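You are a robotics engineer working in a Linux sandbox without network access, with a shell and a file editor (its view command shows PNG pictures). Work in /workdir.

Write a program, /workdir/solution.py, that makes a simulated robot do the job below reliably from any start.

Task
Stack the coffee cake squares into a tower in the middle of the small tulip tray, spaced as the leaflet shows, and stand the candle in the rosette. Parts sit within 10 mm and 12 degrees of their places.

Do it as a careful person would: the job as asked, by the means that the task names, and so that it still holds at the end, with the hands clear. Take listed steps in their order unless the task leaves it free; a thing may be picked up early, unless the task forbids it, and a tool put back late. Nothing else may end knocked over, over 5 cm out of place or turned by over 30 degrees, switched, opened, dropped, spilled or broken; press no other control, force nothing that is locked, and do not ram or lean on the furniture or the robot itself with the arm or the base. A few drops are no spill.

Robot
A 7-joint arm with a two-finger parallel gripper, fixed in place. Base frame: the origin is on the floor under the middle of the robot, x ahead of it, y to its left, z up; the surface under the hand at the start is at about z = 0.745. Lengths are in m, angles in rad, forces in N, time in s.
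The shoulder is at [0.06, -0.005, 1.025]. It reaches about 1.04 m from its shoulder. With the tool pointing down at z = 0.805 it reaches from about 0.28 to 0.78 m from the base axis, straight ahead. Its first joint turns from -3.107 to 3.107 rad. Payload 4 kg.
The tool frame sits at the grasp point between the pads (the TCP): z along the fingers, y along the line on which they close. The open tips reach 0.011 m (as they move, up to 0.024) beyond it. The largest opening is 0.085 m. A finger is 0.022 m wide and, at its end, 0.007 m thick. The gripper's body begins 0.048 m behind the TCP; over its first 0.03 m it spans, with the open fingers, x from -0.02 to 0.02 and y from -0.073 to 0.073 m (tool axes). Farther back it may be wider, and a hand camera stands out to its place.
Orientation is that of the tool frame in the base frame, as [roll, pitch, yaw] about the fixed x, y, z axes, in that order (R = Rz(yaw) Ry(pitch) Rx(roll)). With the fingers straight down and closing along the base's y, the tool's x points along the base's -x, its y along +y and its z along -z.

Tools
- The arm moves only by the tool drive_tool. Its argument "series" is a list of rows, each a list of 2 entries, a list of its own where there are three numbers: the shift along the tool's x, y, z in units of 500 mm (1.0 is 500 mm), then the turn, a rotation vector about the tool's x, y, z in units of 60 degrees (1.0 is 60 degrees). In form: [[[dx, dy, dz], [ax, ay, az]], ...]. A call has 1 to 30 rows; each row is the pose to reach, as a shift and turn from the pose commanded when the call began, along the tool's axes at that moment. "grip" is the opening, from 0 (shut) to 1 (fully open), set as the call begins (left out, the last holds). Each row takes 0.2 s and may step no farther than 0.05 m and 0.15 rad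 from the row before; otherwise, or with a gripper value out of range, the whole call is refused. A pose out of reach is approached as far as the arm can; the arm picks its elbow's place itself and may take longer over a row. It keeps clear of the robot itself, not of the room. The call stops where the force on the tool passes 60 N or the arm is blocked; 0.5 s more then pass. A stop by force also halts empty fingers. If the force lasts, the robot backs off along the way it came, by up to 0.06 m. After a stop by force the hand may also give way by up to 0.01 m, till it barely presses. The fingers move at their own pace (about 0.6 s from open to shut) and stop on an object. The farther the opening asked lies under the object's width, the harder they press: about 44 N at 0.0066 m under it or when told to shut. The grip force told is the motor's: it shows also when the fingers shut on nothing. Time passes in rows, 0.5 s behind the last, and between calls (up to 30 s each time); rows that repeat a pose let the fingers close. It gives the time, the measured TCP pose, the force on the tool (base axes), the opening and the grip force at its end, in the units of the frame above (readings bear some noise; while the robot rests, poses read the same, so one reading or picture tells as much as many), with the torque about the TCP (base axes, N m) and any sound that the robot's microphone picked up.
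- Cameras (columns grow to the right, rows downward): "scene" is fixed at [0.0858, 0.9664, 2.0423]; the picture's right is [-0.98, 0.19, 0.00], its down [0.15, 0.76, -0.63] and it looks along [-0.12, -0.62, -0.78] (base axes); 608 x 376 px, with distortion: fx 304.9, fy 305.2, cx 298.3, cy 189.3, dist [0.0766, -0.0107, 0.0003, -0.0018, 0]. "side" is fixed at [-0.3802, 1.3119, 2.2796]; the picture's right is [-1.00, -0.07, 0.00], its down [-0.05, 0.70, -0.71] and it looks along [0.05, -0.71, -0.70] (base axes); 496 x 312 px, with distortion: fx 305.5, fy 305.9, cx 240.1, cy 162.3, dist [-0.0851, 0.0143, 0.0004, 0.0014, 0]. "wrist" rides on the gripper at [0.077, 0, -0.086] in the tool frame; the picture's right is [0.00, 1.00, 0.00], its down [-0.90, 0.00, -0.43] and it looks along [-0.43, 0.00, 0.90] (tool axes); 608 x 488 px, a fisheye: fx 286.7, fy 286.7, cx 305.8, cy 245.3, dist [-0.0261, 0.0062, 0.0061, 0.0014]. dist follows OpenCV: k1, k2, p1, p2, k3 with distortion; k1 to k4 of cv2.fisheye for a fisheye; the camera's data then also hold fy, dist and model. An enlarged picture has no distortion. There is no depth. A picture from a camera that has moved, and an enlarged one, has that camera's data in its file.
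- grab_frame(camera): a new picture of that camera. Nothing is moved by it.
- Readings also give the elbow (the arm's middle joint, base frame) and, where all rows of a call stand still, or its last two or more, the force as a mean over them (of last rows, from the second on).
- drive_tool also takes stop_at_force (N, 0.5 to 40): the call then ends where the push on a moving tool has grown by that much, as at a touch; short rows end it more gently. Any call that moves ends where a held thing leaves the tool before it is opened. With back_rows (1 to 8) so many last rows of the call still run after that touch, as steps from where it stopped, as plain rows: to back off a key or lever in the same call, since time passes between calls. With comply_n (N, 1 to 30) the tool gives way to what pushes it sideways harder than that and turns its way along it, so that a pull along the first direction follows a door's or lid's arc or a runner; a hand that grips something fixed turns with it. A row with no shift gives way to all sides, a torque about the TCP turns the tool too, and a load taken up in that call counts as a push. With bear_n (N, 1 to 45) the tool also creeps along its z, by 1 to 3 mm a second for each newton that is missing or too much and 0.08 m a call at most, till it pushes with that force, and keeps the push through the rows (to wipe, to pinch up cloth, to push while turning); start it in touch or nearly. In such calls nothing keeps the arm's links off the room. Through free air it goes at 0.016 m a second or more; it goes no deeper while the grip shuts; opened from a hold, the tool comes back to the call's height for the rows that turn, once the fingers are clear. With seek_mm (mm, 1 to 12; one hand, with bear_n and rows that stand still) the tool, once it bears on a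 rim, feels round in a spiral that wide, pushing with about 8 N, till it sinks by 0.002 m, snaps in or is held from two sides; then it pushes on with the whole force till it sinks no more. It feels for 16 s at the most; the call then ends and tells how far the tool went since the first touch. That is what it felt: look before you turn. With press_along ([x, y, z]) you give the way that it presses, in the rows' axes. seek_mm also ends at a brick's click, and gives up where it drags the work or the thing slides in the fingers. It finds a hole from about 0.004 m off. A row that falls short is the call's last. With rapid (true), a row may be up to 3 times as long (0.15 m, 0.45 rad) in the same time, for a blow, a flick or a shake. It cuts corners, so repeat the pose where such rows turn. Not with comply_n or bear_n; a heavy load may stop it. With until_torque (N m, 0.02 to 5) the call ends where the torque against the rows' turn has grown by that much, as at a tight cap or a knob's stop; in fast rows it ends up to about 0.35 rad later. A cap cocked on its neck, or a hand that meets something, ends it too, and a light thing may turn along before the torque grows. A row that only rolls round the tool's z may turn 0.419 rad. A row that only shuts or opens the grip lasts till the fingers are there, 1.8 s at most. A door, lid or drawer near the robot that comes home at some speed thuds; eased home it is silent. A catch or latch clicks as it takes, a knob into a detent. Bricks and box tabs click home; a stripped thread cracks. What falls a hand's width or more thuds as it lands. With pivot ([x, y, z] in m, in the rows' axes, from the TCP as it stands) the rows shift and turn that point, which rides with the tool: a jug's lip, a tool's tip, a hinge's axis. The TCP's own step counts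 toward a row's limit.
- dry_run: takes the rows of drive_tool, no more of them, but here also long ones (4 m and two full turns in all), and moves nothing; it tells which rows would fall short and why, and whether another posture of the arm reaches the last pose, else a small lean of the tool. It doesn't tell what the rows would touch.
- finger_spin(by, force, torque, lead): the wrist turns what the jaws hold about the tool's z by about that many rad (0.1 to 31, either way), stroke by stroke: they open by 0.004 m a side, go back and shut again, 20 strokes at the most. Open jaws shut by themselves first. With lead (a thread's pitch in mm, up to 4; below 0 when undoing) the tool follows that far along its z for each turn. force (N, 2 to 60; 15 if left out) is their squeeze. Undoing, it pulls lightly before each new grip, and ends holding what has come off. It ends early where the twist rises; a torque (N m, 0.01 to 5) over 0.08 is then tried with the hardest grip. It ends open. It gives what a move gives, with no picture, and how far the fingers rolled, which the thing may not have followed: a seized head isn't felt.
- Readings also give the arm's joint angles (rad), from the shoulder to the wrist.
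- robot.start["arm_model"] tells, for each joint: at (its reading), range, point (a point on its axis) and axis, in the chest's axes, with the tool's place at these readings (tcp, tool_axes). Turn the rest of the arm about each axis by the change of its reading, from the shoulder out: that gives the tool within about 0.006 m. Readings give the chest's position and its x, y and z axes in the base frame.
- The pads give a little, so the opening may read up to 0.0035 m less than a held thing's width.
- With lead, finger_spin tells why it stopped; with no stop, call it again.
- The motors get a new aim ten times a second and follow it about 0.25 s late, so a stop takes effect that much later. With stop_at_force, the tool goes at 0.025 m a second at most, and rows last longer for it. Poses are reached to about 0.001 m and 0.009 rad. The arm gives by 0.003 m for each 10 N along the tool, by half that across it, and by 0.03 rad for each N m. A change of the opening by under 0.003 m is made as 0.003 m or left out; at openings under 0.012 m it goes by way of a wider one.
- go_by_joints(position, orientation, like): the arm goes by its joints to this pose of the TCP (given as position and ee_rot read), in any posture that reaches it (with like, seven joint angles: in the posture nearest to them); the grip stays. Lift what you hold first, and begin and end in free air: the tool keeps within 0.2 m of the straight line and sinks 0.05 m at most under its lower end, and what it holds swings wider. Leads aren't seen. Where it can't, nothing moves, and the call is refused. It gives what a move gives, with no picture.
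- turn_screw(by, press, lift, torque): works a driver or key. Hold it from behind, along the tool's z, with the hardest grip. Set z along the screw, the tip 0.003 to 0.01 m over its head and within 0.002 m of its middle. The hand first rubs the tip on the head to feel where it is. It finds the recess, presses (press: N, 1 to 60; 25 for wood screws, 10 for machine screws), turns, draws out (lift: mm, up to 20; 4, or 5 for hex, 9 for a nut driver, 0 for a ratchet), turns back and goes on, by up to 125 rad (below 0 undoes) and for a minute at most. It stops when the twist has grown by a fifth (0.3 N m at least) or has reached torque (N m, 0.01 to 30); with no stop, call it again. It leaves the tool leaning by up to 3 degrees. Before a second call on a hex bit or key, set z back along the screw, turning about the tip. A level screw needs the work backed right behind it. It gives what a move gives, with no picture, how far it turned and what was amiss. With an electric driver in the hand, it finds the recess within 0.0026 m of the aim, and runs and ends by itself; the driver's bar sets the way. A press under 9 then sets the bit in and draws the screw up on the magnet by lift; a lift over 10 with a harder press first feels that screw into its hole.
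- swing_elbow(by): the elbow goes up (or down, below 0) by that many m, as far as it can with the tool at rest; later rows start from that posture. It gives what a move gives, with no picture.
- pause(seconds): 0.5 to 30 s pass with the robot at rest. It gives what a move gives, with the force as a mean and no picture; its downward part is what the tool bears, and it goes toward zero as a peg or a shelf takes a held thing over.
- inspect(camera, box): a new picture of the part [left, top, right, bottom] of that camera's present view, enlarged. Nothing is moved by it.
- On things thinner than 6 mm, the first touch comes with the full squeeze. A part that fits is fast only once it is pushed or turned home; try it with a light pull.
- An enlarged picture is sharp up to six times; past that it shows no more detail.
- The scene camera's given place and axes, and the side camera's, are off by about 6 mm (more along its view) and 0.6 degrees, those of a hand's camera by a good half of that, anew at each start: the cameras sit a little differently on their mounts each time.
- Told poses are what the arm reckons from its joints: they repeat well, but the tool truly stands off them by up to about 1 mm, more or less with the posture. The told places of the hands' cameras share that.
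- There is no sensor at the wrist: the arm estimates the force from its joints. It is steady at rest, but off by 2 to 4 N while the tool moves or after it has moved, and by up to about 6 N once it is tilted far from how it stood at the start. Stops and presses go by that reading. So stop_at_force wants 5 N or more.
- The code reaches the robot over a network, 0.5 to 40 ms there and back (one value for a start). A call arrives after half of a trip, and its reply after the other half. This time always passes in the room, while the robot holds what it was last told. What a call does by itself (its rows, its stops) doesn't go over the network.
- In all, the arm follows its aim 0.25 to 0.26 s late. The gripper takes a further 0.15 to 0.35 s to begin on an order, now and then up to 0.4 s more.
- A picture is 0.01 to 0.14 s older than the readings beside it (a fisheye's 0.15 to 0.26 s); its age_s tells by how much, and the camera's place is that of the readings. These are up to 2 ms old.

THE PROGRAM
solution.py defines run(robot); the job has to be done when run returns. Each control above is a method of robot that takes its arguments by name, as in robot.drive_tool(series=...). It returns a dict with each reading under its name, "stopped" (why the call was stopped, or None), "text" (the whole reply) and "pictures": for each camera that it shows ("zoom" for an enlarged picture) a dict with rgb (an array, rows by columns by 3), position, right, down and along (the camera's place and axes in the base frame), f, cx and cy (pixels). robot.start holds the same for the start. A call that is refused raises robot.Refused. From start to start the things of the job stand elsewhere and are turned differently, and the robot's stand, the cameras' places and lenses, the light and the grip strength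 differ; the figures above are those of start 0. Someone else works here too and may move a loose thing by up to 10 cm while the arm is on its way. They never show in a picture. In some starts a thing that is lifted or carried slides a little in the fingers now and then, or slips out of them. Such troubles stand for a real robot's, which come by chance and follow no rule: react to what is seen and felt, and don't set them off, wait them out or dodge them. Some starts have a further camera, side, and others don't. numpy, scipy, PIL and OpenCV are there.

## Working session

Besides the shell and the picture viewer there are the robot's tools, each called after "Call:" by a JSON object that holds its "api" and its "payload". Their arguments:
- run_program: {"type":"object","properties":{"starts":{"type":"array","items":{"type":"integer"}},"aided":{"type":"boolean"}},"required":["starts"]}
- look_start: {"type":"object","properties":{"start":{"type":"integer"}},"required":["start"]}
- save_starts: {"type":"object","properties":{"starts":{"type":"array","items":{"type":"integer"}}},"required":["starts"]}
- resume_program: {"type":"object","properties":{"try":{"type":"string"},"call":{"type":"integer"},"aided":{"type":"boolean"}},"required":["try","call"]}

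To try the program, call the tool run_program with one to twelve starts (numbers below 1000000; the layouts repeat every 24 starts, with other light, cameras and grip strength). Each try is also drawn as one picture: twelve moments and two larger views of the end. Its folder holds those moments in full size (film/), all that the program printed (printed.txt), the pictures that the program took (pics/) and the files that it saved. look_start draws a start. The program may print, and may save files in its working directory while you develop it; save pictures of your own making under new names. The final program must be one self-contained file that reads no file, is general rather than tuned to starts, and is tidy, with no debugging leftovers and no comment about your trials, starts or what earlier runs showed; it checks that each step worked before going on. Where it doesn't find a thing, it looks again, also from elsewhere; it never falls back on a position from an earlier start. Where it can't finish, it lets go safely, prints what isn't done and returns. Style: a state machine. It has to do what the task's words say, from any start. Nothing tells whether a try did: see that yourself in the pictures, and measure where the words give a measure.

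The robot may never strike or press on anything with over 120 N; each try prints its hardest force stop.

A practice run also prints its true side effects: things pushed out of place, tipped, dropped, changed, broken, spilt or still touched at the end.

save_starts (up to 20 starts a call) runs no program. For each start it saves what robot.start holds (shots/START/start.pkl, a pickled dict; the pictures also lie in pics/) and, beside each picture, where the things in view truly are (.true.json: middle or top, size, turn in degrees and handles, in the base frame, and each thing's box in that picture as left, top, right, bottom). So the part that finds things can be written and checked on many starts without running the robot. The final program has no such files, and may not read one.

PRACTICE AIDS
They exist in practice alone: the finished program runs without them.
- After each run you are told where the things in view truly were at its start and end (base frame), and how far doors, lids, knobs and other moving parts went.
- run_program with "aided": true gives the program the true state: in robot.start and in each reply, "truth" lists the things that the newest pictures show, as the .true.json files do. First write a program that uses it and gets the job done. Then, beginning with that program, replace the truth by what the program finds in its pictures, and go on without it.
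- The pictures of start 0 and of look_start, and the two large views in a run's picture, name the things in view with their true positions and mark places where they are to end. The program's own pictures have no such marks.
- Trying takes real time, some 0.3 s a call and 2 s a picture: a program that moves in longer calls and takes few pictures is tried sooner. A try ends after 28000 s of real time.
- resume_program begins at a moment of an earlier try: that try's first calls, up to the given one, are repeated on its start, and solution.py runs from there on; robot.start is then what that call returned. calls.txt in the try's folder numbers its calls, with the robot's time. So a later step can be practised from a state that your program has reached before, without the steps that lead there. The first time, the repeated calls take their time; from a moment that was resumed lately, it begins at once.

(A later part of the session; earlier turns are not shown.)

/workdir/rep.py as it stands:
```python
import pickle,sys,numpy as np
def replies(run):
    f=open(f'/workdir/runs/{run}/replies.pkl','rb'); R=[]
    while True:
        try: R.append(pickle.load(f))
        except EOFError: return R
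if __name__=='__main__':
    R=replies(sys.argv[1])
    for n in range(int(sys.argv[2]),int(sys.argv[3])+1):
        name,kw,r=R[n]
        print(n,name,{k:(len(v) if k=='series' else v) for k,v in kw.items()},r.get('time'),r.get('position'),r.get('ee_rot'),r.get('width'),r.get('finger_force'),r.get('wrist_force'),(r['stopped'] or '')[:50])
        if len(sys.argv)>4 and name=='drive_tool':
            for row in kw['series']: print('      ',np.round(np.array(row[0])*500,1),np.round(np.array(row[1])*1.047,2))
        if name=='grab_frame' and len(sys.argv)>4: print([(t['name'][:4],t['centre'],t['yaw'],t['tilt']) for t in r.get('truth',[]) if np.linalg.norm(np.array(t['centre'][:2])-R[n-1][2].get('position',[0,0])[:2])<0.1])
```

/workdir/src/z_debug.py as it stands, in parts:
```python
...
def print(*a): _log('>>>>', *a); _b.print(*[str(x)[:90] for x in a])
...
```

Call:
{"api": "run_program", "payload": {"starts": [4,10,12,15], "aided": true}}

```text
start 4: the program ran to its end; ended at 626 s after 474 calls; force stops 0; side effects: none; picture: runs/019_start4/film.png
truly, at the start (base frame, m): small tulip tray middle [0.578, -0.061, 0.761], turned -88.0 degrees; chocolate-topped cake square middle [0.655, -0.284, 0.773], turned -88.0 degrees; white-iced cake square middle [0.495, -0.366, 0.773], turned -94.0 degrees; white-iced cake square middle [0.655, 0.164, 0.773], turned -91.0 degrees; white-iced cake square middle [0.495, -0.284, 0.773], turned -83.0 degrees; chocolate-topped cake square middle [0.575, -0.366, 0.773], turned -84.0 degrees; chocolate-topped cake square middle [0.735, -0.284, 0.773], turned -85.0 degrees; white-iced cake square middle [0.495, 0.164, 0.773], turned -91.0 degrees; chocolate-topped cake square middle [0.575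, 0.246, 0.773], turned -90.0 degrees; chocolate-topped cake square middle [0.655, -0.366, 0.773], turned -88.0 degrees; coffee-iced cake square middle [0.575, 0.164, 0.773], turned -96.0 degrees; coffee-iced cake square middle [0.495, 0.246, 0.773], turned -89.0 degrees; coffee-iced cake square middle [0.735, 0.246, 0.773], turned -93.0 degrees; coffee-iced cake square middle [0.575, -0.284, 0.773], turned -85.0 degrees; rosette cake square middle [0.648, 0.268, 0.78], turned 157.0 degrees; candle board middle [0.615, -0.325, 0.759], turned -90.0 degrees
truly, at the end (base frame, m): small tulip tray middle [0.578, -0.061, 0.761], turned -88.0 degrees; chocolate-topped cake square middle [0.643, -0.123, 0.767], turned -89.0 degrees; white-iced cake square middle [0.643, -0.058, 0.767], turned -179.0 degrees; white-iced cake square middle [0.578, -0.127, 0.767], turned -89.0 degrees; white-iced cake square middle [0.512, -0.062, 0.767], turned -179.0 degrees; chocolate-topped cake square middle [0.516, -0.127, 0.767], turned -88.0 degrees; chocolate-topped cake square middle [0.511, 0.001, 0.767], turned -178.0 degrees; white-iced cake square middle [0.575, 0.005, 0.767], turned -88.0 degrees; chocolate-topped cake square middle [0.577, -0.061, 0.767], turned -89.0 degrees; chocolate-topped cake square middle [0.638, 0.005, 0.767], turned -88.0 degrees; coffee-iced cake square middle [0.609, -0.093, 0.803], turned -88.0 degrees; coffee-iced cake square middle [0.546, -0.092, 0.803], turned -89.0 degrees; coffee-iced cake square middle [0.543, -0.03, 0.803], turned -178.0 degrees; coffee-iced cake square middle [0.608, -0.028, 0.803], turned -178.0 degrees; rosette cake square middle [0.577, -0.062, 0.846], turned 92.0 degrees; birthday candle middle [0.577, -0.059,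 0.896], turned 27.0 degrees
Done: the tower stands and the candle is in the rosette.

start 10: the program ran to its end; ended at 620 s after 459 calls; force stops 0; side effects: none; picture: runs/019_start10/film.png
truly, at the start (base frame, m): small tulip tray middle [0.543, -0.048, 0.761], turned -18.0 degrees; chocolate-topped cake square middle [0.651, -0.298, 0.773], turned -90.0 degrees; white-iced cake square middle [0.488, -0.375, 0.773], turned -96.0 degrees; white-iced cake square middle [0.655, 0.164, 0.773], turned -91.0 degrees; white-iced cake square middle [0.491, -0.293, 0.773], turned -85.0 degrees; chocolate-topped cake square middle [0.568, -0.378, 0.773], turned -86.0 degrees; chocolate-topped cake square middle [0.73, -0.301, 0.773], turned -87.0 degrees; white-iced cake square middle [0.495, 0.164, 0.773], turned -91.0 degrees; chocolate-topped cake square middle [0.575, 0.246, 0.773], turned -90.0 degrees; chocolate-topped cake square middle [0.648, -0.38, 0.773], turned -90.0 degrees; coffee-iced cake square middle [0.575, 0.164, 0.773], turned -96.0 degrees; coffee-iced cake square middle [0.495, 0.246, 0.773], turned -89.0 degrees; coffee-iced cake square middle [0.735, 0.246, 0.773], turned -93.0 degrees; coffee-iced cake square middle [0.571, -0.296, 0.773], turned -87.0 degrees; rosette cake square middle [0.655, 0.246, 0.78], turned -96.0 degrees; birthday candle middle [0.728, -0.383, 0.798], turned -92.0 degrees
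truly, at the end (base frame, m): small tulip tray middle [0.543, -0.048, 0.761], turned -18.0 degrees; chocolate-topped cake square middle [0.623, -0.005, 0.767], turned -108.0 degrees; white-iced cake square middle [0.561, 0.016, 0.767], turned -107.0 degrees; white-iced cake square middle [0.605, -0.069, 0.767], turned -17.0 degrees; white-iced cake square middle [0.522, -0.111, 0.767], turned -108.0 degrees; chocolate-topped cake square middle [0.584, -0.128, 0.767], turned -107.0 degrees; chocolate-topped cake square middle [0.461, -0.092, 0.767], turned -107.0 degrees; white-iced cake square middle [0.479, -0.029, 0.767], turned -18.0 degrees; chocolate-topped cake square middle [0.542, -0.047, 0.767], turned -107.0 degrees; chocolate-topped cake square middle [0.5, 0.032, 0.767], turned -17.0 degrees; coffee-iced cake square middle [0.581, -0.026, 0.803], turned -108.0 degrees; coffee-iced cake square middle [0.564, -0.09, 0.803], turned -17.0 degrees; coffee-iced cake square middle [0.502, -0.07, 0.803], turned -107.0 degrees; coffee-iced cake square middle [0.521, -0.008, 0.803], turned -107.0 degrees; rosette cake square middle [0.541, -0.048, 0.846], turned -108.0 degrees; birthday candle middle [0.544, -0.05, 0.896], turned 89.0 degrees
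Done: the tower stands and the candle is in the rosette.

start 12: the program ran to its end; ended at 2164 s after 1339 calls; force stops 0; side effects: none; picture: runs/019_start12/film.png
truly, at the start (base frame, m): small tulip tray middle [0.595, -0.063, 0.761], turned -89.0 degrees; chocolate-topped cake square middle [0.646, -0.286, 0.773], turned -88.0 degrees; white-iced cake square middle [0.489, -0.4, 0.773], turned 162.0 degrees; white-iced cake square middle [0.655, 0.164, 0.773], turned -91.0 degrees; white-iced cake square middle [0.486, -0.287, 0.773], turned -83.0 degrees; chocolate-topped cake square middle [0.566, -0.368, 0.773], turned -84.0 degrees; chocolate-topped cake square middle [0.726, -0.285, 0.773], turned -85.0 degrees; white-iced cake square middle [0.495, 0.164, 0.773], turned -91.0 degrees; chocolate-topped cake square middle [0.571, 0.256, 0.773], turned -73.0 degrees; chocolate-topped cake square middle [0.646, -0.368, 0.773], turned -87.0 degrees; coffee-iced cake square middle [0.593, 0.153, 0.773], turned -90.0 degrees; coffee-iced cake square middle [0.495, 0.246, 0.773], turned -89.0 degrees; coffee-iced cake square middle [0.735, 0.246, 0.773], turned -93.0 degrees; coffee-iced cake square middle [0.566, -0.286, 0.773], turned -84.0 degrees; rosette cake square middle [0.655, 0.246, 0.78], turned -96.0 degrees; birthday candle middle [0.726, -0.367, 0.798], turned -90.0 degrees
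truly, at the end (base frame, m): small tulip tray middle [0.595, -0.063, 0.761], turned -89.0 degrees; chocolate-topped cake square middle [0.66, -0.127, 0.767], turned -89.0 degrees; white-iced cake square middle [0.659, -0.063, 0.767], turned -178.0 degrees; white-iced cake square middle [0.596, -0.129, 0.767], turned -89.0 degrees; white-iced cake square middle [0.529, -0.064, 0.767], turned -179.0 degrees; chocolate-topped cake square middle [0.533, -0.128, 0.767], turned -89.0 degrees; chocolate-topped cake square middle [0.529, -0.001, 0.767], turned -179.0 degrees; white-iced cake square middle [0.593, 0.002, 0.767], turned -89.0 degrees; chocolate-topped cake square middle [0.594, -0.063, 0.767], turned -90.0 degrees; chocolate-topped cake square middle [0.658, 0.002, 0.767], turned -89.0 degrees; coffee-iced cake square middle [0.626, -0.031, 0.803], turned -179.0 degrees; coffee-iced cake square middle [0.626, -0.094, 0.803], turned -90.0 degrees; coffee-iced cake square middle [0.563, -0.03, 0.803], turned -88.0 degrees; coffee-iced cake square middle [0.563, -0.096, 0.803], turned -88.0 degrees; rosette cake square middle [0.594, -0.064, 0.846], turned -89.0 degrees; birthday candle middle [0.726, -0.369, 0.798], turned -101.0 degrees
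approach: the coffee square is not where it was expected
grip: the coffee square slipped out of the fingers
grip: the grip on the candle is not sound
grip: the grip on the candle is not sound
grip: the grip on the candle is not sound
grip: the grip on the candle is not sound
grip: the grip on the candle is not sound
grip: the grip on the candle is not sound
grip: the grip on the candle is not sound
grip: the grip on the candle is not sound
grip: the grip on the candle is not sound
grip: the grip on the candle is not sound
grip: the grip on the candle is not sound
grip: the grip on the candle is not sound
grip: the grip on the candle is not sound
grip: the grip on the candle is not sound
grip: the grip on the candle is not sound
grip: the grip on the candle is not sound
grip: the grip on the candle is not sound
grip: the grip on the candle is not sound
grip: the grip on the candle is not sound
grip: the grip on the candle is not sound
grip: the grip on the candle is not sound
grip: the grip on the candle is not sound
grip: the grip on the candle is not sound
grip: the grip on the candle is not sound
grip: the grip on the candle is not sound
grip: the grip on the candle is not sound
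grip: the grip on the candle is not sound
grip: the grip on the candle is not sound
grip: the grip on the candle is not sound
grip: the grip on the candle is not sound
grip: the grip on the candle is not sound
grip: the grip on the candle is not sound
grip: the grip on the candle is not sound
grip: the grip on the candle is not sound
grip: the grip on the candle is not sound
grip: the grip on the candle is not sound
grip: the grip on the candle is not sound
grip: the grip on the candle is not sound
grip: the grip on the candle is not sound
Not done: candle in layer 4

start 15: the program ran to its end; ended at 617 s after 471 calls; force stops 0; side effects: none; picture: runs/019_start15/film.png
truly, at the start (base frame, m): small tulip tray middle [0.541, -0.084, 0.761], turned 6.0 degrees; chocolate-topped cake square middle [0.655, -0.284, 0.773], turned -88.0 degrees; white-iced cake square middle [0.495, -0.366, 0.773], turned -94.0 degrees; white-iced cake square middle [0.648, 0.165, 0.773], turned -93.0 degrees; white-iced cake square middle [0.495, -0.284, 0.773], turned -83.0 degrees; chocolate-topped cake square middle [0.561, -0.367, 0.773], turned -178.0 degrees; chocolate-topped cake square middle [0.735, -0.284, 0.773], turned -85.0 degrees; white-iced cake square middle [0.489, 0.17, 0.773], turned -93.0 degrees; chocolate-topped cake square middle [0.571, 0.249, 0.773], turned -92.0 degrees; chocolate-topped cake square middle [0.655, -0.366, 0.773], turned -88.0 degrees; coffee-iced cake square middle [0.568, 0.167, 0.773], turned -98.0 degrees; coffee-iced cake square middle [0.491, 0.252, 0.773], turned -91.0 degrees; coffee-iced cake square middle [0.731, 0.244, 0.773], turned -95.0 degrees; coffee-iced cake square middle [0.575, -0.284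, 0.773], turned -85.0 degrees; rosette cake square middle [0.651, 0.247, 0.78], turned -98.0 degrees; birthday candle middle [0.735, -0.366, 0.798], turned -90.0 degrees
truly, at the end (base frame, m): small tulip tray middle [0.541, -0.084, 0.761], turned 6.0 degrees; chocolate-topped cake square middle [0.54, -0.085, 0.767], turned -84.0 degrees; white-iced cake square middle [0.532, -0.019, 0.767], turned -83.0 degrees; white-iced cake square middle [0.606, -0.076, 0.767], turned -174.0 degrees; white-iced cake square middle [0.547, -0.15, 0.767], turned -83.0 degrees; chocolate-topped cake square middle [0.611, -0.141, 0.767], turned -174.0 degrees; chocolate-topped cake square middle [0.485, -0.156, 0.767], turned -173.0 degrees; white-iced cake square middle [0.475, -0.091, 0.767], turned -173.0 degrees; chocolate-topped cake square middle [0.596, -0.013, 0.767], turned -83.0 degrees; chocolate-topped cake square middle [0.471, -0.027, 0.767], turned -174.0 degrees; coffee-iced cake square middle [0.567, -0.049, 0.803], turned -83.0 degrees; coffee-iced cake square middle [0.577, -0.112, 0.803], turned -174.0 degrees; coffee-iced cake square middle [0.51, -0.119, 0.803], turned -173.0 degrees; coffee-iced cake square middle [0.505, -0.056, 0.803], turned -84.0 degrees; rosette cake square middle [0.54, -0.085, 0.846], turned -84.0 degrees; birthday candle middle [0.539, -0.082, 0.896], turned 75.0 degrees
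Done: the tower stands and the candle is in the rosette.
```

```bash
cd /workdir && for r in 019_start4 019_start10 019_start12 019_start15; do echo == $r; grep -n "fingers" runs/$r/out.txt | awk '{print $3,$4,$5}' | tr '\n' ';' | cut -c1-1500; echo; tail -1 runs/$r/out.txt; done; grep -n ">>>>" runs/019_start12/out.txt | head -4
```

```text
== 019_start4
True 0.0446 1.9;True 0.0515 0.0;True 0.0446 2.4;True 0.0526 0.0;True 0.0428 4.6;True 0.0526 0.0;True 0.0446 1.7;True 0.0526 0.0;True 0.0443 1.5;True 0.0526 0.0;True 0.0428 4.8;True 0.0526 0.2;True 0.0446 1.6;True 0.0526 0.0;True 0.0443 2.8;True 0.0518 0.0;True 0.0446 2.1;True 0.0529 0.0;True 0.0446 1.8;True 0.0529 0.0;True 0.0439 2.9;True 0.0518 0.0;True 0.0446 2.0;True 0.0526 0.0;True 0.0439 2.3;True 0.0518 0.0;True 0.0446 1.9;True 0.0446 1.8;True 0.0515 0.2;True 0.0101 20.7;True 0.0238 0.0;

calls 474 time 626.4 real 689
== 019_start10
True 0.0452 1.6;True 0.0519 0.0;True 0.0444 1.8;True 0.0519 0.0;True 0.0447 1.9;True 0.0516 0.0;True 0.0447 1.6;True 0.0525 0.1;True 0.0452 1.3;True 0.0519 0.0;True 0.0447 1.9;True 0.0519 0.1;True 0.0444 2.1;True 0.0525 0.0;True 0.0452 1.7;True 0.0519 0.2;True 0.0447 2.1;True 0.0528 0.1;True 0.0447 1.2;True 0.0447 1.9;True 0.0519 0.1;True 0.0447 1.7;True 0.0516 0.1;True 0.0444 2.0;True 0.0519 0.1;True 0.0447 1.9;True 0.0516 0.1;True 0.0447 1.6;True 0.0528 0.2;True 0.0099 18.5;True 0.0235 0.0;

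calls 459 time 620.2 real 679
== 019_start12
True 0.0452 1.8;True 0.052 0.1;True 0.0452 2.1;True 0.052 0.0;True 0.0449 2.3;True 0.0524 0.0;True 0.0452 1.5;True 0.052 0.1;True 0.0452 2.1;True 0.052 0.0;True 0.0452 1.9;True 0.0517 0.0;True 0.0444 2.0;True 0.0524 0.1;True 0.0452 2.1;True 0.0524 0.1;True 0.0452 1.5;True 0.052 0.1;True 0.0452 2.0;True 0.052 0.1;True 0.0452 1.8;True 0.052 0.1;True 0.0449 1.8;True 0.0444 2.0;True 0.0524 0.0;True 0.0456 1.4;True 0.044 0.0;the coffee square;True 0.0452 1.9;True 0.052 0.1;True 0.0449 1.6;True 0.052 0.1;True 0.01 3.8;True 0.01 5.3;True 0.01 5.0;True 0.01 5.5;True 0.01 5.0;True 0.01 1.6;True 0.01 4.0;True 0.01 5.0;True 0.01 5.1;True 0.01 1.4;True 0.01 4.0;True 0.01 5.1;True 0.01 5.2;True 0.01 1.8;True 0.01 4.2;True 0.01 5.1;True 0.01 5.3;True 0.01 2.0;True 0.01 4.1;True 0.01 4.9;True 0.01 0.9;True 0.01 4.3;True 0.01 5.0;True 0.01 4.8;True 0.01 2.2;True 0.01 4.1;True 0.01 5.0;True 0.01 5.0;True 0.01 1.6;True 0.01 4.5;True 0.01 5.1;True 0.01 1.9;True 0.01 3.7;True 0.01 5.0;True 0.01 5.3;True 0.01 5.4;True 0.01 5.2;True 0.0095 4.7;True 0.01 2.2;

calls 1339 time 2163.6 real 2139
== 019_start15
True 0.0449 1.2;True 0.0528 0.0;True 0.0451 1.0;True 0.0451 1.3;True 0.052 0.0;True 0.0449 2.0;True 0.0524 0.0;True 0.0449 1.9;True 0.0449 1.9;True 0.0524 0.1;True 0.0449 1.2;True 0.0524 0.0;True 0.0437 3.0;True 0.0524 0.1;True 0.0449 1.4;True 0.0516 0.0;True 0.0451 1.3;True 0.0451 1.1;True 0.052 0.0;True 0.0449 1.9;True 0.0524 0.1;True 0.0437 2.7;True 0.0524 0.0;True 0.0449 2.5;True 0.052 0.0;True 0.0444 1.9;True 0.0524 0.1;True 0.0451 1.5;True 0.052 0.0;True 0.0444 1.6;True 0.0524 0.1;True 0.01 17.2;True 0.024 0.0;

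calls 471 time 616.8 real 688
237:>>>> approach: the coffee square is not where it was expected
276:>>>> grip: the coffee square slipped out of the fingers
358:>>>> grip: the grip on the candle is not sound
370:>>>> grip: the grip on the candle is not sound
```

```bash
cd /workdir && sed -n 225,372p runs/019_start12/out.txt | cut -c1-200
```

```text
     tray c0.00 s1.00 n113 [ 0.1 -0.7  0.9]
     held coffe [564 -97 811] y0 t1 err [ 0.6 -1.1 -0.4] y-1 (true tilt 1) in hand [-0.   0.2 20.5] c0.94 s0.89 n45 0.0449 1.7
     tray c0.00 s0.99 n80 [ 0.5 -0.4  2.3]
[315 415s] release
     fingers True 0.052 0.1
[320 420s] check
     tray c0.00 s1.00 n123 [ 0.1 -0.4  1. ]
     seen coffe [563 -96 803] y1 t0 err [ 0.3 -0.5  0.1] y-0 (true tilt 0) c0.85 s0.97 n56 misfit 0.04
MOVE 11 11 ('coffe [592 152 772] y0 t0 err [-0.6 -1.3 -1.3] y0 (true tilt 0)', 'grasp', [1.58, -0.0, 0.0], 0.062, 'drop', [-1.56, -0.0, -0.0], np.float64(0.08))
[321 420s] approach
     seen coffe [593 153 772] y1 t0 err [ 0.2 -0.3 -0.8] y1 (true tilt 0) c0.69 s0.96 n56
     last evidence c0.12 s0.30 n56
>>>> approach: the coffee square is not where it was expected
[326 428s] search [593.2 152.7 772.2]
      coffe [736 245 773] y-4 t0 err [ 1.2 -1.5 -0.4] y-1 (true tilt 0)
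      roset [656 245 771] y-7 t0 err [ 1.1 -0.7 -1.6] y-1 (true tilt 0)
      white [593   0 767] y1 t0 err [-0.4 -1.9 -0.4] y-0 (true tilt 0)
      choco [528  -3 766] y1 t0 err [-0.9 -1.5 -0.8] y-0 (true tilt 0)
      choco [658   0 766] y0 t0 err [ 0.1 -2.2 -1.3] y-1 (true tilt 0)
      coffe [580 209 772] y-1 t0 err [ 0.3 -0.6 -1. ] y-1 (true tilt 0)
   missing {}
MOVE 11 11 ('coffe [580 209 772] y-1 t0 err [ 0.3 -0.6 -1. ] y-1 (true tilt 0)', 'grasp', [-0.02, 0.0, 0.0], 0.062, 'drop', [-1.56, -0.0, -0.0], np.float64(0.06))
[336 445s] approach
     seen coffe [581 209 773] y-1 t0 err [ 1.2 -0.7 -0.1] y-1 (true tilt 0) c0.92 s1.00 n56
     seen coffe [581 209 773] y-1 t1 err [ 1.  -1.   0.1] y-1 (true tilt 0) c0.94 s1.00 n56
     seen coffe [581 209 773] y-0 t1 err [ 0.8 -0.6  0. ] y-0 (true tilt 0) c0.95 s0.99 n56
[344 457s] grip
     fingers True 0.0449 1.8
[349 463s] carry
     !! call 350 drive_tool stopped in row 16: the held thing left the tool; the command [] 0.0444 2.1 [0.7, 0.0, 1.0]
     fingers True 0.0444 2.0
[354 470s] lower
     held coffe [627 -33 860] y0 t2 err [ 0.8 -2.6  2.3] y-1 (true tilt 2) in hand [ 0.5 -0.4 24.2] c0.95 s0.87 n45 0.0444 2.0
     tray c0.00 s1.00 n69 [-0.7  0.2  1.1]
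     held coffe [627 -31 808] y1 t2 err [-0.4 -1.5  0.6] y-0 (true tilt 3) in hand [-0.1 -0.1 26.9] c0.96 s0.86 n44 0.0444 2.7
     tray c0.00 s1.00 n32 [-0.5  0.5  1.4]
[358 475s] release
     fingers True 0.0524 0.0
[364 481s] check
     tray c0.00 s1.00 n82 [-0.3 -1.3  0.6]
     seen coffe [627 -33 804] y1 t0 err [ 0.7 -2.1  0.8] y-0 (true tilt 0) c0.89 s0.96 n56 misfit 0.14
MOVE 12 12 ('coffe [736 245 773] y-4 t0 err [ 1.2 -1.5 -0.4] y-1 (true tilt 0)', 'grasp', [-0.07, -0.0, 0.2], 0.062, 'drop', [0.01, 0.0, 0.2], np.float64(0.54))
[365 481s] approach
     seen coffe [735 245 774] y-3 t0 err [ 0.5 -0.7  0.6] y-0 (true tilt 0) c0.80 s0.98 n56
     seen coffe [736 245 774] y-4 t0 err [ 0.5 -0.7  0.8] y-1 (true tilt 0) c0.84 s0.98 n56
     seen coffe [735 245 774] y-4 t1 err [ 0.4 -1.   1.1] y-1 (true tilt 0) c0.85 s0.93 n56
[373 492s] grip
     fingers True 0.0456 1.4
     !! call 378 drive_tool stopped in row 5: the held thing left the tool; the commande [] 0.0408 0.0 [0.3, -1.3, 1.6]
     fingers True 0.044 0.0
     last evidence c0.40 s0.56 n26
>>>> grip: the coffee square slipped out of the fingers
[382 502s] search [731.3 246.  852.8]
      roset [656 245 770] y-6 t0 err [ 0.5 -0.7 -2.8] y-0 (true tilt 0)
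      coffe [733 221 772] y39 t0 err [ 0.5 -2.4 -1.1] y-1 (true tilt 0)
   missing {}
MOVE 12 12 ('coffe [733 221 772] y39 t0 err [ 0.5 -2.4 -1.1] y-1 (true tilt 0)', 'grasp', [0.69, -0.0, 0.1], 0.062, 'drop', [0.01, -0.0, 0.1], np.float64(0.51))
[391 520s] approach
     seen coffe [732 222 774] y40 t0 err [ 0.3 -1.2  0.6] y0 (true tilt 0) c0.62 s1.00 n56
     seen coffe [732 222 774] y40 t0 err [ 0.4 -0.9  0.5] y0 (true tilt 0) c0.79 s1.00 n56
     seen coffe [732 222 773] y40 t1 err [ 0.2 -1.1  0.1] y-0 (true tilt 0) c0.92 s0.98 n56
[399 531s] grip
     fingers True 0.0452 1.9
[404 537s] carry
[405 540s] lower
     held coffe [564 -31 863] y-0 t1 err [ 0.8 -0.9 -0. ] y-1 (true tilt 1) in hand [ 0.3 -0.2 21.1] c0.90 s0.84 n45 0.0449 1.6
     tray c0.00 s1.00 n111 [-0.2 -0.8  2.3]
     held coffe [562 -32 811] y1 t1 err [ 0.2 -0.5  0.1] y-1 (true tilt 1) in hand [-0.3 -0.  20.8] c0.93 s0.98 n45 0.0449 2.2
     tray c0.00 s0.97 n86 [ 0.1 -0.7  0.8]
[409 545s] release
     fingers True 0.052 0.1
[415 551s] check
     tray c0.00 s1.00 n123 [ 0.1 -0.3  0.9]
     seen coffe [563 -30 804] y1 t0 err [ 0.1 -0.2  0.6] y-1 (true tilt 0) c0.74 s0.95 n56 misfit 0.26
[416 551s] search [595.1 -64.3 744.9]
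   tray tray [595 -64 745] y1 t0 err [ 0.2 -1.5  0.4] y-0 (true tilt 0)
      coffe [627 -32 803] y0 t0 err [ 0.9 -0.8 -0.5] y-1 (true tilt 0)
      coffe [626 -96 803] y0 t0 err [-0.1 -2.2 -0.4] y0 (true tilt 0)
      coffe [562 -30 802] y2 t0 err [-0.5 -0.2 -0.7] y0 (true tilt 0)
      coffe [562 -97 803] y1 t0 err [-0.7 -0.9 -0.2] y0 (true tilt 0)
      white [593   2 767] y1 t0 err [ 0.4 -0.3 -0.4] y0 (true tilt 0)
      choco [529  -1 765] y1 t0 err [-0.3 -0.1 -1.8] y0 (true tilt 0)
      white [ 596 -131  766] y1 t0 err [ 0.1 -2.1 -0.8] y0 (true tilt 0)
      white [528 -65 766] y1 t0 err [-0.7 -1.1 -1.1] y-0 (true tilt 0)
      choco [ 660 -129  766] y0 t0 err [ 0.4 -2.  -1.5] y-1 (true tilt 0)
      white [660 -64 766] y1 t0 err [ 0.6 -1.4 -1. ] y-1 (true tilt 0)
      choco [659   1 765] y1 t0 err [ 0.8 -1.  -1.9] y-0 (true tilt 0)
      choco [ 532 -130  765] y0 t0 err [-1.2 -2.  -1.5] y-1 (true tilt 0)
      choco [594 -65 766] y0 t0 err [ 0.1 -1.6 -1.4] y0 (true tilt 0)
   missing {}
MOVE 13 13 ('roset [656 245 770] y-6 t0 err [ 0.5 -0.7 -2.8] y-0 (true tilt 0)', 'grasp', [-0.11, 0.0, 0.0], 0.062, 'drop', [0.01, -0.0, 0.0], np.float64(0.02))
[424 569s] approach
     seen roset [656 245 772] y-6 t0 err [ 1.  -1.  -0.8] y0 (true tilt 0) c0.93 s0.95 n56
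     seen roset [656 245 773] y-6 t1 err [ 1.1 -0.6  0.1] y-0 (true tilt 0) c0.82 s0.93 n56
     seen roset [656 245 774] y-6 t1 err [ 1.3 -0.6  0.7] y-0 (true tilt 0) c0.83 s0.98 n56
[432 581s] grip
     fingers True 0.0449 1.6
[437 587s] carry
[438 590s] lower
     held roset [596 -64 898] y1 t0 err [ 0.8 -0.3  1. ] y-0 (true tilt 1) in hand [ 0.9 -0.  20.4] c0.78 s0.95 n45 0.0449 2.4
     tray c0.00 s1.00 n111 [-0.1  0.   0.5]
     held roset [595 -64 847] y1 t0 err [ 1.4 -1.   0.2] y-1 (true tilt 1) in hand [ 0.9 -0.  20.5] c0.79 s0.95 n45 0.0449 2.0
     tray c0.00 s0.99 n96 [ 0.  -0.1  0.8]
[443 596s] release
     fingers True 0.052 0.1
[448 602s] check
     tray c0.00 s1.00 n120 [-0.  -0.   0.3]
     seen roset [595 -65 840] y0 t0 err [ 0.7 -0.6  1.3] y-1 (true tilt 0) c0.93 s0.97 n56 misfit 0.10
[449 602s] search [595.2 -64.5 744.9]
   tray tray [595 -64 745] y1 t0 err [ 0.3 -1.3  0.4] y-0 (true tilt 0)
      roset [594 -65 837] y0 t0 err [-0.5 -1.  -1.7] y-1 (true tilt 0)
      coffe [562 -97 801] y1 t0 err [-1.1 -1.2 -1.6] y-1 (true tilt 0)
      coffe [626 -96 802] y-0 t0 err [ 0.3 -2.3 -1.5] y-0 (true tilt 0)
      coffe [627 -31 802] y-0 t0 err [ 1.  -0.3 -1.3] y-1 (true tilt 0)
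      coffe [562 -30 802] y2 t0 err [-0.6  0.2 -1.3] y0 (true tilt 0)
      white [593   2 766] y2 t0 err [ 0.2 -0.1 -1. ] y1 (true tilt 0)
      white [ 596 -131  765] y0 t0 err [ 0.4 -2.2 -2.2] y-1 (true tilt 0)
      white [660 -65 765] y2 t0 err [ 1.1 -1.6 -1.8] y0 (true tilt 0)
      white [528 -65 766] y1 t0 err [-0.8 -0.9 -1.1] y-0 (true tilt 0)
      choco [594 -65 766] y0 t0 err [ 0.1 -1.5 -1.4] y0 (true tilt 0)
      choco [ 661 -129  765] y0 t0 err [ 0.7 -2.1 -2.2] y-1 (true tilt 0)
      choco [ 531 -130  764] y0 t0 err [-1.5 -2.3 -2.7] y-1 (true tilt 0)
      choco [529  -1 765] y1 t0 err [-0.4  0.1 -2.2] y-0 (true tilt 0)
      choco [659   1 764] y1 t0 err [ 1.1 -0.7 -2.7] y0 (true tilt 0)
   missing {}
MOVE 14 14 ('candl [ 727 -369  810] y3 t1 err [ 0.9 -2.5 -0. ] y3 (true tilt 0)', 'grasp', [-3.14, 0.0, -0.42], 0.034, 'drop', [-1.1, -0.0, -0.4], np.float64(0.21))
[457 619s] approach
     seen candl [ 725 -368  810] y3 t1 err [-1.  -1.3 -0.2] y3 (true tilt 0) c0.91 s0.89 n53
     seen candl [ 725 -369  810] y3 t1 err [-1.3 -1.5 -0.1] y3 (true tilt 0) c0.91 s0.89 n53
     seen candl [ 725 -368  810] y3 t1 err [-0.8 -1.2  0.2] y3 (true tilt 0) c0.91 s0.90 n53
[464 629s] grip
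     fingers True 0.01 3.8
     last evidence c0.91 s0.90 n53
>>>> grip: the grip on the candle is not sound
[469 639s] search [ 725.  -368.3  810.2]
      candl [ 726 -370  811] y3 t1 err [ 0.5 -1.6  1.2] y3 (true tilt 1)
   missing {}
MOVE 14 14 ('candl [ 726 -370  811] y3 t1 err [ 0.5 -1.6  1.2] y3 (true tilt 1)', 'grasp', [2.09, -0.0, -0.42], 0.034, 'drop', [-1.1, 0.01, -0.43], np.float64(0.22))
[480 657s] approach
     seen candl [ 725 -368  811] y3 t1 err [-0.7  0.6  0.6] y3 (true tilt 1) c0.91 s0.89 n54
     seen candl [ 726 -368  810] y3 t1 err [-0.4  0.   0.4] y3 (true tilt 1) c0.91 s0.93 n54
     seen candl [ 726 -369  810] y3 t1 err [-0.4 -0.5  0.3] y3 (true tilt 1) c0.91 s0.88 n54
[488 666s] grip
     fingers True 0.01 5.3
     last evidence c0.91 s0.88 n54
>>>> grip: the grip on the candle is not sound
[493 672s] search [ 725.6 -368.6  810.3]
      candl [ 727 -370  811] y3 t1 err [-0.4 -2.   1.2] y3 (true tilt 2)
```

```bash
cd /workdir && cat > grips.py <<'E'
import sys,numpy as np
from rep import replies
for run in sys.argv[1:]:
    R=replies(run); print('==',run)
    for n,(name,kw,r) in enumerate(R):
        if name=='drive_tool' and 'grip' in kw and (kw['grip']*85<46 and kw['grip']*85>40):
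            prev=R[n-1][2].get('width') or R[n-2][2].get('width')
            seq=[(r['width'],r['finger_force'])]
            k=n+1
            while R[k][0]=='pause': seq.append((R[k][2]['width'],R[k][2]['finger_force'])); k+=1
            print(n,'from',prev,'to %.1f'%(kw['grip']*85),'dt %.2f'%(r['time']-R[n-1][2]['time']),seq, 'then',R[k][2]['width'],R[k][2]['finger_force'], np.round(r['ee_rot'],2))
E
python grips.py 019_start4 019_start10 019_start15
```

```text
== 019_start4Traceback (most recent call last):
  File "/workdir/grips.py", line 11, in <module>
    print(n,'from',prev,'to %.1f'%(kw['grip']*85),'dt %.2f'%(r['time']-R[n-1][2]['time']),seq, 'then',R[k][2]['width'],R[k][2]['finger_force'], np.round(r['ee_rot'],2))
                                                                       ~~~~~~~~~^^^^^^^^
KeyError: 'time'
```

```bash
cd /workdir && sed -i "s/R\[n-1\]\[2\]\['time'\]/(R[n-1][2].get('time') or R[n-2][2]['time'])/" grips.py && python grips.py 019_start4 019_start10 019_start15 | cut -c1-220; sed -n 1,12p runs/019_start4/calls.txt | cut -c1-200; ls runs/019_start4 | head -20
```

```text
== 019_start4
42 from 0.0619 to 44.2 dt 1.20 [(0.0446, 2.7), (0.0446, 1.8), (0.0446, 2.2), (0.0446, 1.9)] then 0.0446 1.8 [ 3.14 -0.    0.  ]
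66 from 0.0616 to 44.2 dt 2.00 [(0.0461, 1.7), (0.0468, 9.6), (0.0446, 1.8), (0.0446, 2.3), (0.0446, 2.4)] then 0.0446 1.7 [3.14 0.   0.04]
93 from 0.0623 to 44.2 dt 2.00 [(0.0464, 1.2), (0.0446, 0.0), (0.0432, 5.2), (0.0428, 3.6), (0.0428, 4.3), (0.0428, 4.6)] then 0.0428 4.1 [3.14 0.   0.09]
121 from 0.0623 to 44.2 dt 2.00 [(0.0446, 2.3), (0.0446, 2.4), (0.0446, 1.3), (0.0446, 1.7)] then 0.0446 2.2 [ 3.14 -0.1   0.06]
146 from 0.0623 to 44.2 dt 1.90 [(0.0446, 1.0), (0.0443, 1.0), (0.0443, 1.5), (0.0443, 1.5)] then 0.0443 0.9 [-3.14  0.31  1.66]
173 from 0.0623 to 44.2 dt 1.90 [(0.0464, 1.0), (0.0454, 0.1), (0.0428, 4.8), (0.0428, 4.1), (0.0428, 4.8)] then 0.0428 4.4 [-3.13  0.02  0.  ]
201 from 0.0623 to 44.2 dt 2.10 [(0.0446, 2.4), (0.0446, 2.1), (0.0443, 1.9), (0.0446, 1.6)] then 0.0443 1.3 [ 3.14  0.01 -0.02]
225 from 0.0623 to 44.2 dt 1.40 [(0.0443, 2.9), (0.0443, 2.1), (0.0443, 2.5), (0.0443, 2.8)] then 0.0443 2.4 [ 3.14  0.01 -0.05]
251 from 0.0619 to 44.2 dt 1.20 [(0.0446, 2.1), (0.0446, 1.9), (0.0446, 2.1), (0.0446, 2.1)] then 0.0446 1.7 [3.14 0.02 0.12]
285 from 0.0626 to 44.2 dt 1.90 [(0.0461, 1.4), (0.0457, 0.4), (0.0446, 4.2), (0.0446, 2.3), (0.0446, 1.7), (0.0446, 1.8)] then 0.0446 2.2 [-3.14  0.02 -0.09]
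314 from 0.0626 to 44.2 dt 1.40 [(0.0439, 2.7), (0.0439, 2.6), (0.0439, 2.4), (0.0439, 2.9)] then 0.0439 3.0 [3.14 0.01 0.01]
341 from 0.0616 to 44.2 dt 2.00 [(0.0446, 2.0), (0.0446, 1.7), (0.0446, 2.2), (0.0446, 2.0)] then 0.0446 1.5 [3.13 0.02 0.1 ]
369 from 0.0623 to 44.2 dt 1.30 [(0.0439, 2.7), (0.0439, 2.8), (0.0439, 3.1), (0.0439, 2.3)] then 0.0439 2.1 [-3.14 -0.2  -0.07]
402 from 0.0616 to 44.2 dt 1.40 [(0.0389, 14.1), (0.0446, 2.3), (0.0446, 1.7), (0.0446, 1.9)] then 0.0446 1.7 [3.14 0.   1.18]
== 019_start10
41 from 0.0621 to 44.2 dt 1.40 [(0.0447, 2.3), (0.0452, 1.9), (0.0452, 1.9), (0.0452, 1.6)] then 0.0447 1.7 [-3.13 -0.   -0.  ]
65 from 0.0615 to 44.2 dt 1.40 [(0.0444, 2.9), (0.0444, 2.2), (0.0444, 1.3), (0.0444, 1.8)] then 0.0444 2.3 [ 3.14 -0.    0.02]
91 from 0.0621 to 44.2 dt 1.40 [(0.0447, 2.0), (0.0447, 1.4), (0.0447, 2.0), (0.0447, 1.9)] then 0.0447 1.6 [-3.14  0.01  0.07]
117 from 0.0615 to 44.2 dt 1.20 [(0.0447, 2.3), (0.0447, 1.4), (0.0447, 2.2), (0.0447, 1.6)] then 0.0447 1.9 [ 3.14 -0.11  0.02]
146 from 0.0623 to 44.2 dt 2.10 [(0.0455, 1.3), (0.0452, 1.3), (0.0452, 0.9), (0.0452, 1.3)] then 0.0452 1.0 [-3.14  0.3   1.62]
170 from 0.0621 to 44.2 dt 1.20 [(0.0447, 2.6), (0.0447, 2.0), (0.0447, 1.7), (0.0447, 1.9)] then 0.0447 1.1 [-3.14  0.01 -0.01]
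193 from 0.0615 to 44.2 dt 1.20 [(0.0444, 2.3), (0.0444, 2.0), (0.0444, 2.2), (0.0444, 2.1)] then 0.0444 1.9 [-3.14  0.   -0.03]
218 from 0.0623 to 44.2 dt 1.20 [(0.0452, 1.6), (0.0452, 2.0), (0.0452, 1.9), (0.0452, 1.7)] then 0.0452 2.2 [-3.14  0.02 -0.09]
245 from 0.0621 to 44.2 dt 1.20 [(0.0447, 1.6), (0.0447, 1.5), (0.0447, 1.6), (0.0447, 2.1)] then 0.0447 1.4 [-3.14  0.02  0.09]
279 from 0.0623 to 44.2 dt 1.30 [(0.0441, 7.4), (0.0447, 1.5), (0.0447, 1.5), (0.0447, 1.2)] then 0.0447 1.2 [-3.14  0.01 -0.1 ]
310 from 0.0621 to 44.2 dt 1.20 [(0.0447, 2.0), (0.0447, 1.5), (0.0447, 1.9), (0.0447, 1.7)] then 0.0447 2.2 [-3.14  0.01  0.01]
336 from 0.0615 to 44.2 dt 1.20 [(0.0444, 2.7), (0.0444, 2.3), (0.0444, 2.7), (0.0444, 2.0)] then 0.0444 2.1 [-3.14  0.02  0.07]
361 from 0.0621 to 44.2 dt 1.20 [(0.0447, 2.2), (0.0447, 1.6), (0.0447, 2.1), (0.0447, 1.9)] then 0.0447 1.6 [-3.14 -0.1  -0.05]
395 from 0.0615 to 44.2 dt 1.90 [(0.0447, 1.8), (0.0447, 1.9), (0.0447, 1.6), (0.0447, 1.6)] then 0.0447 1.6 [ 3.14  0.01 -0.1 ]
== 019_start15
42 from 0.0619 to 44.2 dt 1.20 [(0.0449, 1.4), (0.0449, 1.5), (0.0449, 2.4), (0.0449, 1.2)] then 0.0449 2.0 [-3.14 -0.    0.04]
67 from 0.0628 to 44.2 dt 1.20 [(0.0391, 13.8), (0.046, 1.6), (0.0524, 0.0), (0.0451, 1.3), (0.0451, 1.5), (0.0451, 1.0)] then 0.0451 0.4 [-3.14  0.   -0.03]
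99 from 0.0619 to 44.2 dt 1.10 [(0.0449, 2.1), (0.0449, 1.7), (0.0449, 1.7), (0.0449, 2.0)] then 0.0449 1.9 [3.14 0.   0.04]
126 from 0.0624 to 44.2 dt 1.20 [(0.0451, 1.6), (0.0449, 2.2), (0.0449, 1.9), (0.0449, 1.9)] then 0.0449 1.9 [ 3.14 -0.1   0.05]
156 from 0.0624 to 44.2 dt 2.10 [(0.0449, 1.9), (0.0449, 1.7), (0.0449, 1.8), (0.0449, 1.2)] then 0.0449 1.8 [-3.14 -0.22  0.09]
182 from 0.0628 to 44.2 dt 1.20 [(0.0437, 3.4), (0.0437, 3.2), (0.0437, 3.3), (0.0437, 3.0)] then 0.0437 2.5 [-3.14  0.01 -0.04]
208 from 0.0624 to 44.2 dt 1.10 [(0.0449, 1.0), (0.0449, 1.7), (0.0449, 1.3), (0.0449, 1.4)] then 0.0449 2.1 [-3.14 -0.   -0.06]
234 from 0.0616 to 44.2 dt 1.20 [(0.0415, 22.1), (0.0456, 1.5), (0.0451, 1.1), (0.0451, 1.3)] then 0.0451 0.9 [-3.14  0.02 -0.07]
261 from 0.0619 to 44.2 dt 1.20 [(0.0449, 2.1), (0.0449, 1.7), (0.0449, 1.3), (0.0449, 1.9)] then 0.0449 0.9 [-3.14  0.01  0.12]
296 from 0.0624 to 44.2 dt 1.20 [(0.0437, 3.5), (0.0437, 3.1), (0.0437, 2.7), (0.0437, 2.7)] then 0.0432 3.1 [ 3.14  0.   -0.13]
322 from 0.0624 to 44.2 dt 1.10 [(0.0449, 1.9), (0.0449, 1.6), (0.0449, 1.9), (0.0449, 2.5)] then 0.0451 2.6 [-3.14 -0.01 -0.02]
349 from 0.0619 to 44.2 dt 1.10 [(0.0444, 2.3), (0.0444, 1.8), (0.0444, 1.9), (0.0444, 1.9)] then 0.0444 1.8 [-3.14  0.01  0.09]
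375 from 0.0624 to 44.2 dt 1.10 [(0.0449, 1.6), (0.0451, 1.3), (0.0451, 1.4), (0.0451, 1.5)] then 0.0449 1.6 [ 3.14 -0.21 -0.09]
410 from 0.0619 to 44.2 dt 1.20 [(0.0444, 1.7), (0.0444, 1.8), (0.0444, 2.1), (0.0444, 1.6)] then 0.0449 2.0 [ 3.14  0.02 -0.13]
1 8.2 s go_by_joints
2 9.5 s drive_tool
3 10.5 s drive_tool
4 10.5 s grab_frame
5 16.4 s drive_tool
6 17.3 s drive_tool
7 17.4 s grab_frame
8 21.3 s drive_tool
9 21.3 s grab_frame
10 25.3 s drive_tool
11 26.2 s drive_tool
12 26.2 s grab_frame
calls.txt
film
film.png
out.txt
pics
printed.txt
replies.pkl
solution.py
```

```bash
cd /workdir && cat > solution.py <<'E'
def run(robot):
    still=[[[0,0,0],[0,0,0]]]
    r=robot.drive_tool(series=still,grip=0.038/0.085); print(r['width'],r['finger_force'])
    r=robot.pause(seconds=0.5); print(r['width'],r['finger_force'])
    r=robot.drive_tool(series=still,grip=0.062/0.085); print(r['width'],r['finger_force'])
    r=robot.drive_tool(series=[[[0,0,-0.06*k],[0,0,0]] for k in (1,2,3)])
E
ls runs/004_start0 runs/005_start0; cat runs/005_start0/printed.txt | head -60
```

```text
runs/004_start0:
calls.txt
film
film.png
pics
printed.txt
solution.py

runs/005_start0:
calls.txt
film
film.png
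pics
printed.txt
solution.py
time: 1.9
position: [0.6204, -0.0594, 1.0496]
ee_rot: [-3.137, 0.698, -3.142]
wrist_force: [0.4, 2.7, 2.1]
moment: [-0.3, 0.37, -0.4]
width: 0.0851
finger_force: 0.1
joint angles: [0.227, 0.222, 0.475, 1.864, -0.548, 0.443, -2.519]
elbow: [0.1539, 0.0151, 1.435]
joints allow a turn about the tool's z of: [1.047, -6.283]
chest position: [0.0, -0.0, 1.0248]
chest axes: [[1.0, 0.0, 0.0], [0.0, 1.0, 0.0], [0.0, 0.0, 1.0]] []
5.20 times; it has an f, cx and cy of its own
6.03 times; it has an f, cx and cy of its own
6.52 times; it has an f, cx and cy of its own
6.50 times; it has an f, cx and cy of its own
5.66 times; it has an f, cx and cy of its own
5.24 times; it has an f, cx and cy of its own
time: 3.9
position: [0.7794, -0.1906, 0.9696]
ee_rot: [-3.14, 0.297, 3.138]
wrist_force: [0.8, 2.7, -0.5]
moment: [-0.32, 0.22, -0.21]
width: 0.0851
finger_force: 0.1
joint angles: [-0.148, 0.967, 0.524, 0.648, -0.555, 1.326, -2.676]
elbow: [0.404, -0.057, 1.2609]
joints allow a turn about the tool's z of: [0.349, -6.109]
chest position: [0.0, -0.0, 1.0248]
chest axes: [[1.0, 0.0, 0.0], [0.0, 1.0, 0.0], [0.0, 0.0, 1.0]] []
taken
2.48 times; it has an f, cx and cy of its own
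time: 6.2
position: [0.7002, -0.3649, 0.9312]
ee_rot: [-3.14, 0.302, 3.14]
wrist_force: [-0.3, 2.4, 1.4]
moment: [-0.39, 0.03, -0.25]
width: 0.0851
finger_force: 0.0
joint angles: [-0.44, 0.981, 0.469, 0.737, -0.599, 1.265, -2.353]
elbow: [0.375, -0.1551, 1.2561]
joints allow a turn about the tool's z of: [0.698, -5.76]
chest position: [0.0, -0.0, 1.0248]
chest axes: [[1.0, 0.0, 0.0], [0.0, 1.0, 0.0], [0.0, 0.0, 1.0]] []
3.99 times; it has an f, cx and cy of its own
time: 8.7
position: [0.6986, -0.3655, 0.9409]
ee_rot: [-3.138, 0.131, -3.14]
wrist_force: [-0.4, 2.9, 0.3]
moment: [-0.28, -0.06, -0.25]
width: 0.0851
finger_force: 0.1
joint angles: [-0.525, 1.229, 0.71, 0.068, -0.766, 1.747, -2.585]
elbow: [0.4011, -0.2051, 1.162]
out of reach, approached as far as the arm can: row 3 (row 3: joint 4 at its end (1 is at the shoulder); short by 0.009 m and 0.122 rad)
joints allow a turn about the tool's z of: [0.524, -5.585]
chest position: [0.0, -0.0, 1.0248]
chest axes: [[1.0, 0.0, 0.0], [0.0, 1.0, 0.0], [0.0, 0.0, 1.0]] []
time: 10.8
position: [0.7119, -0.3634, 0.9152]
```

Call:
{"api": "resume_program", "payload": {"try": "019_start4", "call": 41}}

```text
start 4: the program ran to its end; ended at 87 s after 4 calls; force stops 0; side effects: tower dark7 broken; picture: runs/020_start4/film.png
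truly, at the start (base frame, m): small tulip tray middle [0.578, -0.061, 0.761], turned -88.0 degrees; chocolate-topped cake square middle [0.655, -0.284, 0.773], turned -88.0 degrees; white-iced cake square middle [0.495, -0.366, 0.773], turned -94.0 degrees; white-iced cake square middle [0.655, 0.164, 0.773], turned -91.0 degrees; white-iced cake square middle [0.495, -0.284, 0.773], turned -83.0 degrees; chocolate-topped cake square middle [0.575, -0.366, 0.773], turned -84.0 degrees; chocolate-topped cake square middle [0.735, -0.284, 0.773], turned -85.0 degrees; white-iced cake square middle [0.495, 0.164, 0.773], turned -91.0 degrees; chocolate-topped cake square middle [0.575, 0.246, 0.773], turned -90.0 degrees; chocolate-topped cake square middle [0.655, -0.366, 0.773], turned -88.0 degrees; coffee-iced cake square middle [0.575, 0.164, 0.773], turned -96.0 degrees; coffee-iced cake square middle [0.495, 0.246, 0.773], turned -89.0 degrees; coffee-iced cake square middle [0.735, 0.246, 0.773], turned -93.0 degrees; coffee-iced cake square middle [0.575, -0.284, 0.773], turned -85.0 degrees; rosette cake square middle [0.648, 0.268, 0.78], turned 157.0 degrees; candle board middle [0.615, -0.325, 0.759], turned -90.0 degrees
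truly, at the end (base frame, m): small tulip tray middle [0.578, -0.061, 0.761], turned -88.0 degrees; chocolate-topped cake square middle [0.655, -0.284, 0.773], turned -88.0 degrees; white-iced cake square middle [0.495, -0.366, 0.773], turned -94.0 degrees; white-iced cake square middle [0.655, 0.164, 0.773], turned -91.0 degrees; white-iced cake square middle [0.495, -0.284, 0.773], turned -83.0 degrees; chocolate-topped cake square middle [0.575, -0.366, 0.773], turned -84.0 degrees; chocolate-topped cake square middle [0.735, -0.284, 0.773], turned -85.0 degrees; white-iced cake square middle [0.495, 0.164, 0.773], turned -91.0 degrees; chocolate-topped cake square middle [0.575, 0.247, 0.773], turned -90.0 degrees; chocolate-topped cake square middle [0.655, -0.366, 0.773], turned -88.0 degrees; coffee-iced cake square middle [0.575, 0.164, 0.773], turned -96.0 degrees; coffee-iced cake square middle [0.495, 0.246, 0.773], turned -89.0 degrees; coffee-iced cake square middle [0.735, 0.246, 0.773], turned -93.0 degrees; coffee-iced cake square middle [0.575, -0.284, 0.773], turned -85.0 degrees; rosette cake square middle [0.648, 0.268, 0.78], turned 157.0 degrees; long cake board middle [0.615, 0.205, 0.75], turned -90.0 degrees
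0.0389 23.2
0.04 2.0
0.0626 0.1
```

```bash
cd /workdir && cat > solution.py <<'E'
import time
def run(robot):
    still=[[[0,0,0],[0,0,0]]]
    r=robot.dry_run(series=still); print(sorted(r), r['text'][:300])
    r=robot.grab_frame(camera='wrist'); print(sorted(r), r['text'][:300])
    f=open('out.txt','w')
    def go(mm):
        r=robot.drive_tool(series=still,grip=mm/85); return r
    def s(r): return '%.1f/%.1f'%(r['width']*1e3,r['finger_force'])
    for k in range(12):
        for name,steps in (('A',[44.2]),('B',[50,44.2]),('C',[50.4,47.3,44.2])):
            out=[]; t=go(62)['time']
            for mm in steps:
                r=go(mm); out.append(s(r)+'(%.1f)'%(r['time']-t)); t=r['time']
            out+=[s(robot.pause(seconds=0.5)) for _ in range(3)]
            print(name,*out,file=f,flush=True)
    go(62)
    r=robot.drive_tool(series=[[[0,0,-0.06*k],[0,0,0]] for k in (1,2,3)])
E
```

```text
(no output)
```

Call:
{"api": "resume_program", "payload": {"try": "019_start4", "call": 41}}

```text
start 4: the program ran to its end; ended at 315 s after 220 calls; force stops 0; side effects: none; picture: runs/021_start4/film.png
truly, at the start (base frame, m): small tulip tray middle [0.578, -0.061, 0.761], turned -88.0 degrees; chocolate-topped cake square middle [0.655, -0.284, 0.773], turned -88.0 degrees; white-iced cake square middle [0.495, -0.366, 0.773], turned -94.0 degrees; white-iced cake square middle [0.655, 0.164, 0.773], turned -91.0 degrees; white-iced cake square middle [0.495, -0.284, 0.773], turned -83.0 degrees; chocolate-topped cake square middle [0.575, -0.366, 0.773], turned -84.0 degrees; chocolate-topped cake square middle [0.735, -0.284, 0.773], turned -85.0 degrees; white-iced cake square middle [0.495, 0.164, 0.773], turned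 -91.0 degrees; chocolate-topped cake square middle [0.575, 0.246, 0.773], turned -90.0 degrees; chocolate-topped cake square middle [0.655, -0.366, 0.773], turned -88.0 degrees; coffee-iced cake square middle [0.575, 0.164, 0.773], turned -96.0 degrees; coffee-iced cake square middle [0.495, 0.246, 0.773], turned -89.0 degrees; coffee-iced cake square middle [0.735, 0.246, 0.773], turned -93.0 degrees; coffee-iced cake square middle [0.575, -0.284, 0.773], turned -85.0 degrees; rosette cake square middle [0.648, 0.268, 0.78], turned 157.0 degrees; candle board middle [0.615, -0.325, 0.759], turned -90.0 degrees
truly, at the end (base frame, m): small tulip tray middle [0.578, -0.061, 0.761], turned -88.0 degrees; chocolate-topped cake square middle [0.655, -0.284, 0.773], turned -88.0 degrees; white-iced cake square middle [0.655, 0.164, 0.773], turned -91.0 degrees; white-iced cake square middle [0.495, -0.284, 0.773], turned -83.0 degrees; chocolate-topped cake square middle [0.575, -0.366, 0.773], turned -84.0 degrees; chocolate-topped cake square middle [0.735, -0.284, 0.773], turned -85.0 degrees; white-iced cake square middle [0.495, 0.164, 0.773], turned -91.0 degrees; chocolate-topped cake square middle [0.575, 0.248, 0.773], turned -90.0 degrees; chocolate-topped cake square middle [0.655, -0.366, 0.773], turned -88.0 degrees; coffee-iced cake square middle [0.575, 0.164, 0.773], turned -96.0 degrees; coffee-iced cake square middle [0.495, 0.246, 0.773], turned -89.0 degrees; coffee-iced cake square middle [0.735, 0.246, 0.773], turned -93.0 degrees; coffee-iced cake square middle [0.575, -0.284, 0.773], turned -85.0 degrees; rosette cake square middle [0.648, 0.268, 0.78], turned 157.0 degrees; long cake board middle [0.615, 0.205, 0.75], turned -90.0 degrees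; red-checked towel middle [0.72, 0.386, 0.771], its own corners [[0.705, 0.366, 0.746], [0.823, 0.349, 0.752], [0.696, 0.343, 0.794], [0.588, 0.354, 0.754]], 16% lying open
['every row is in reach', 'pictures', 'stopped', 'text'] every row is in reach
['pictures', 'stopped', 'taken', 'text'] taken
```

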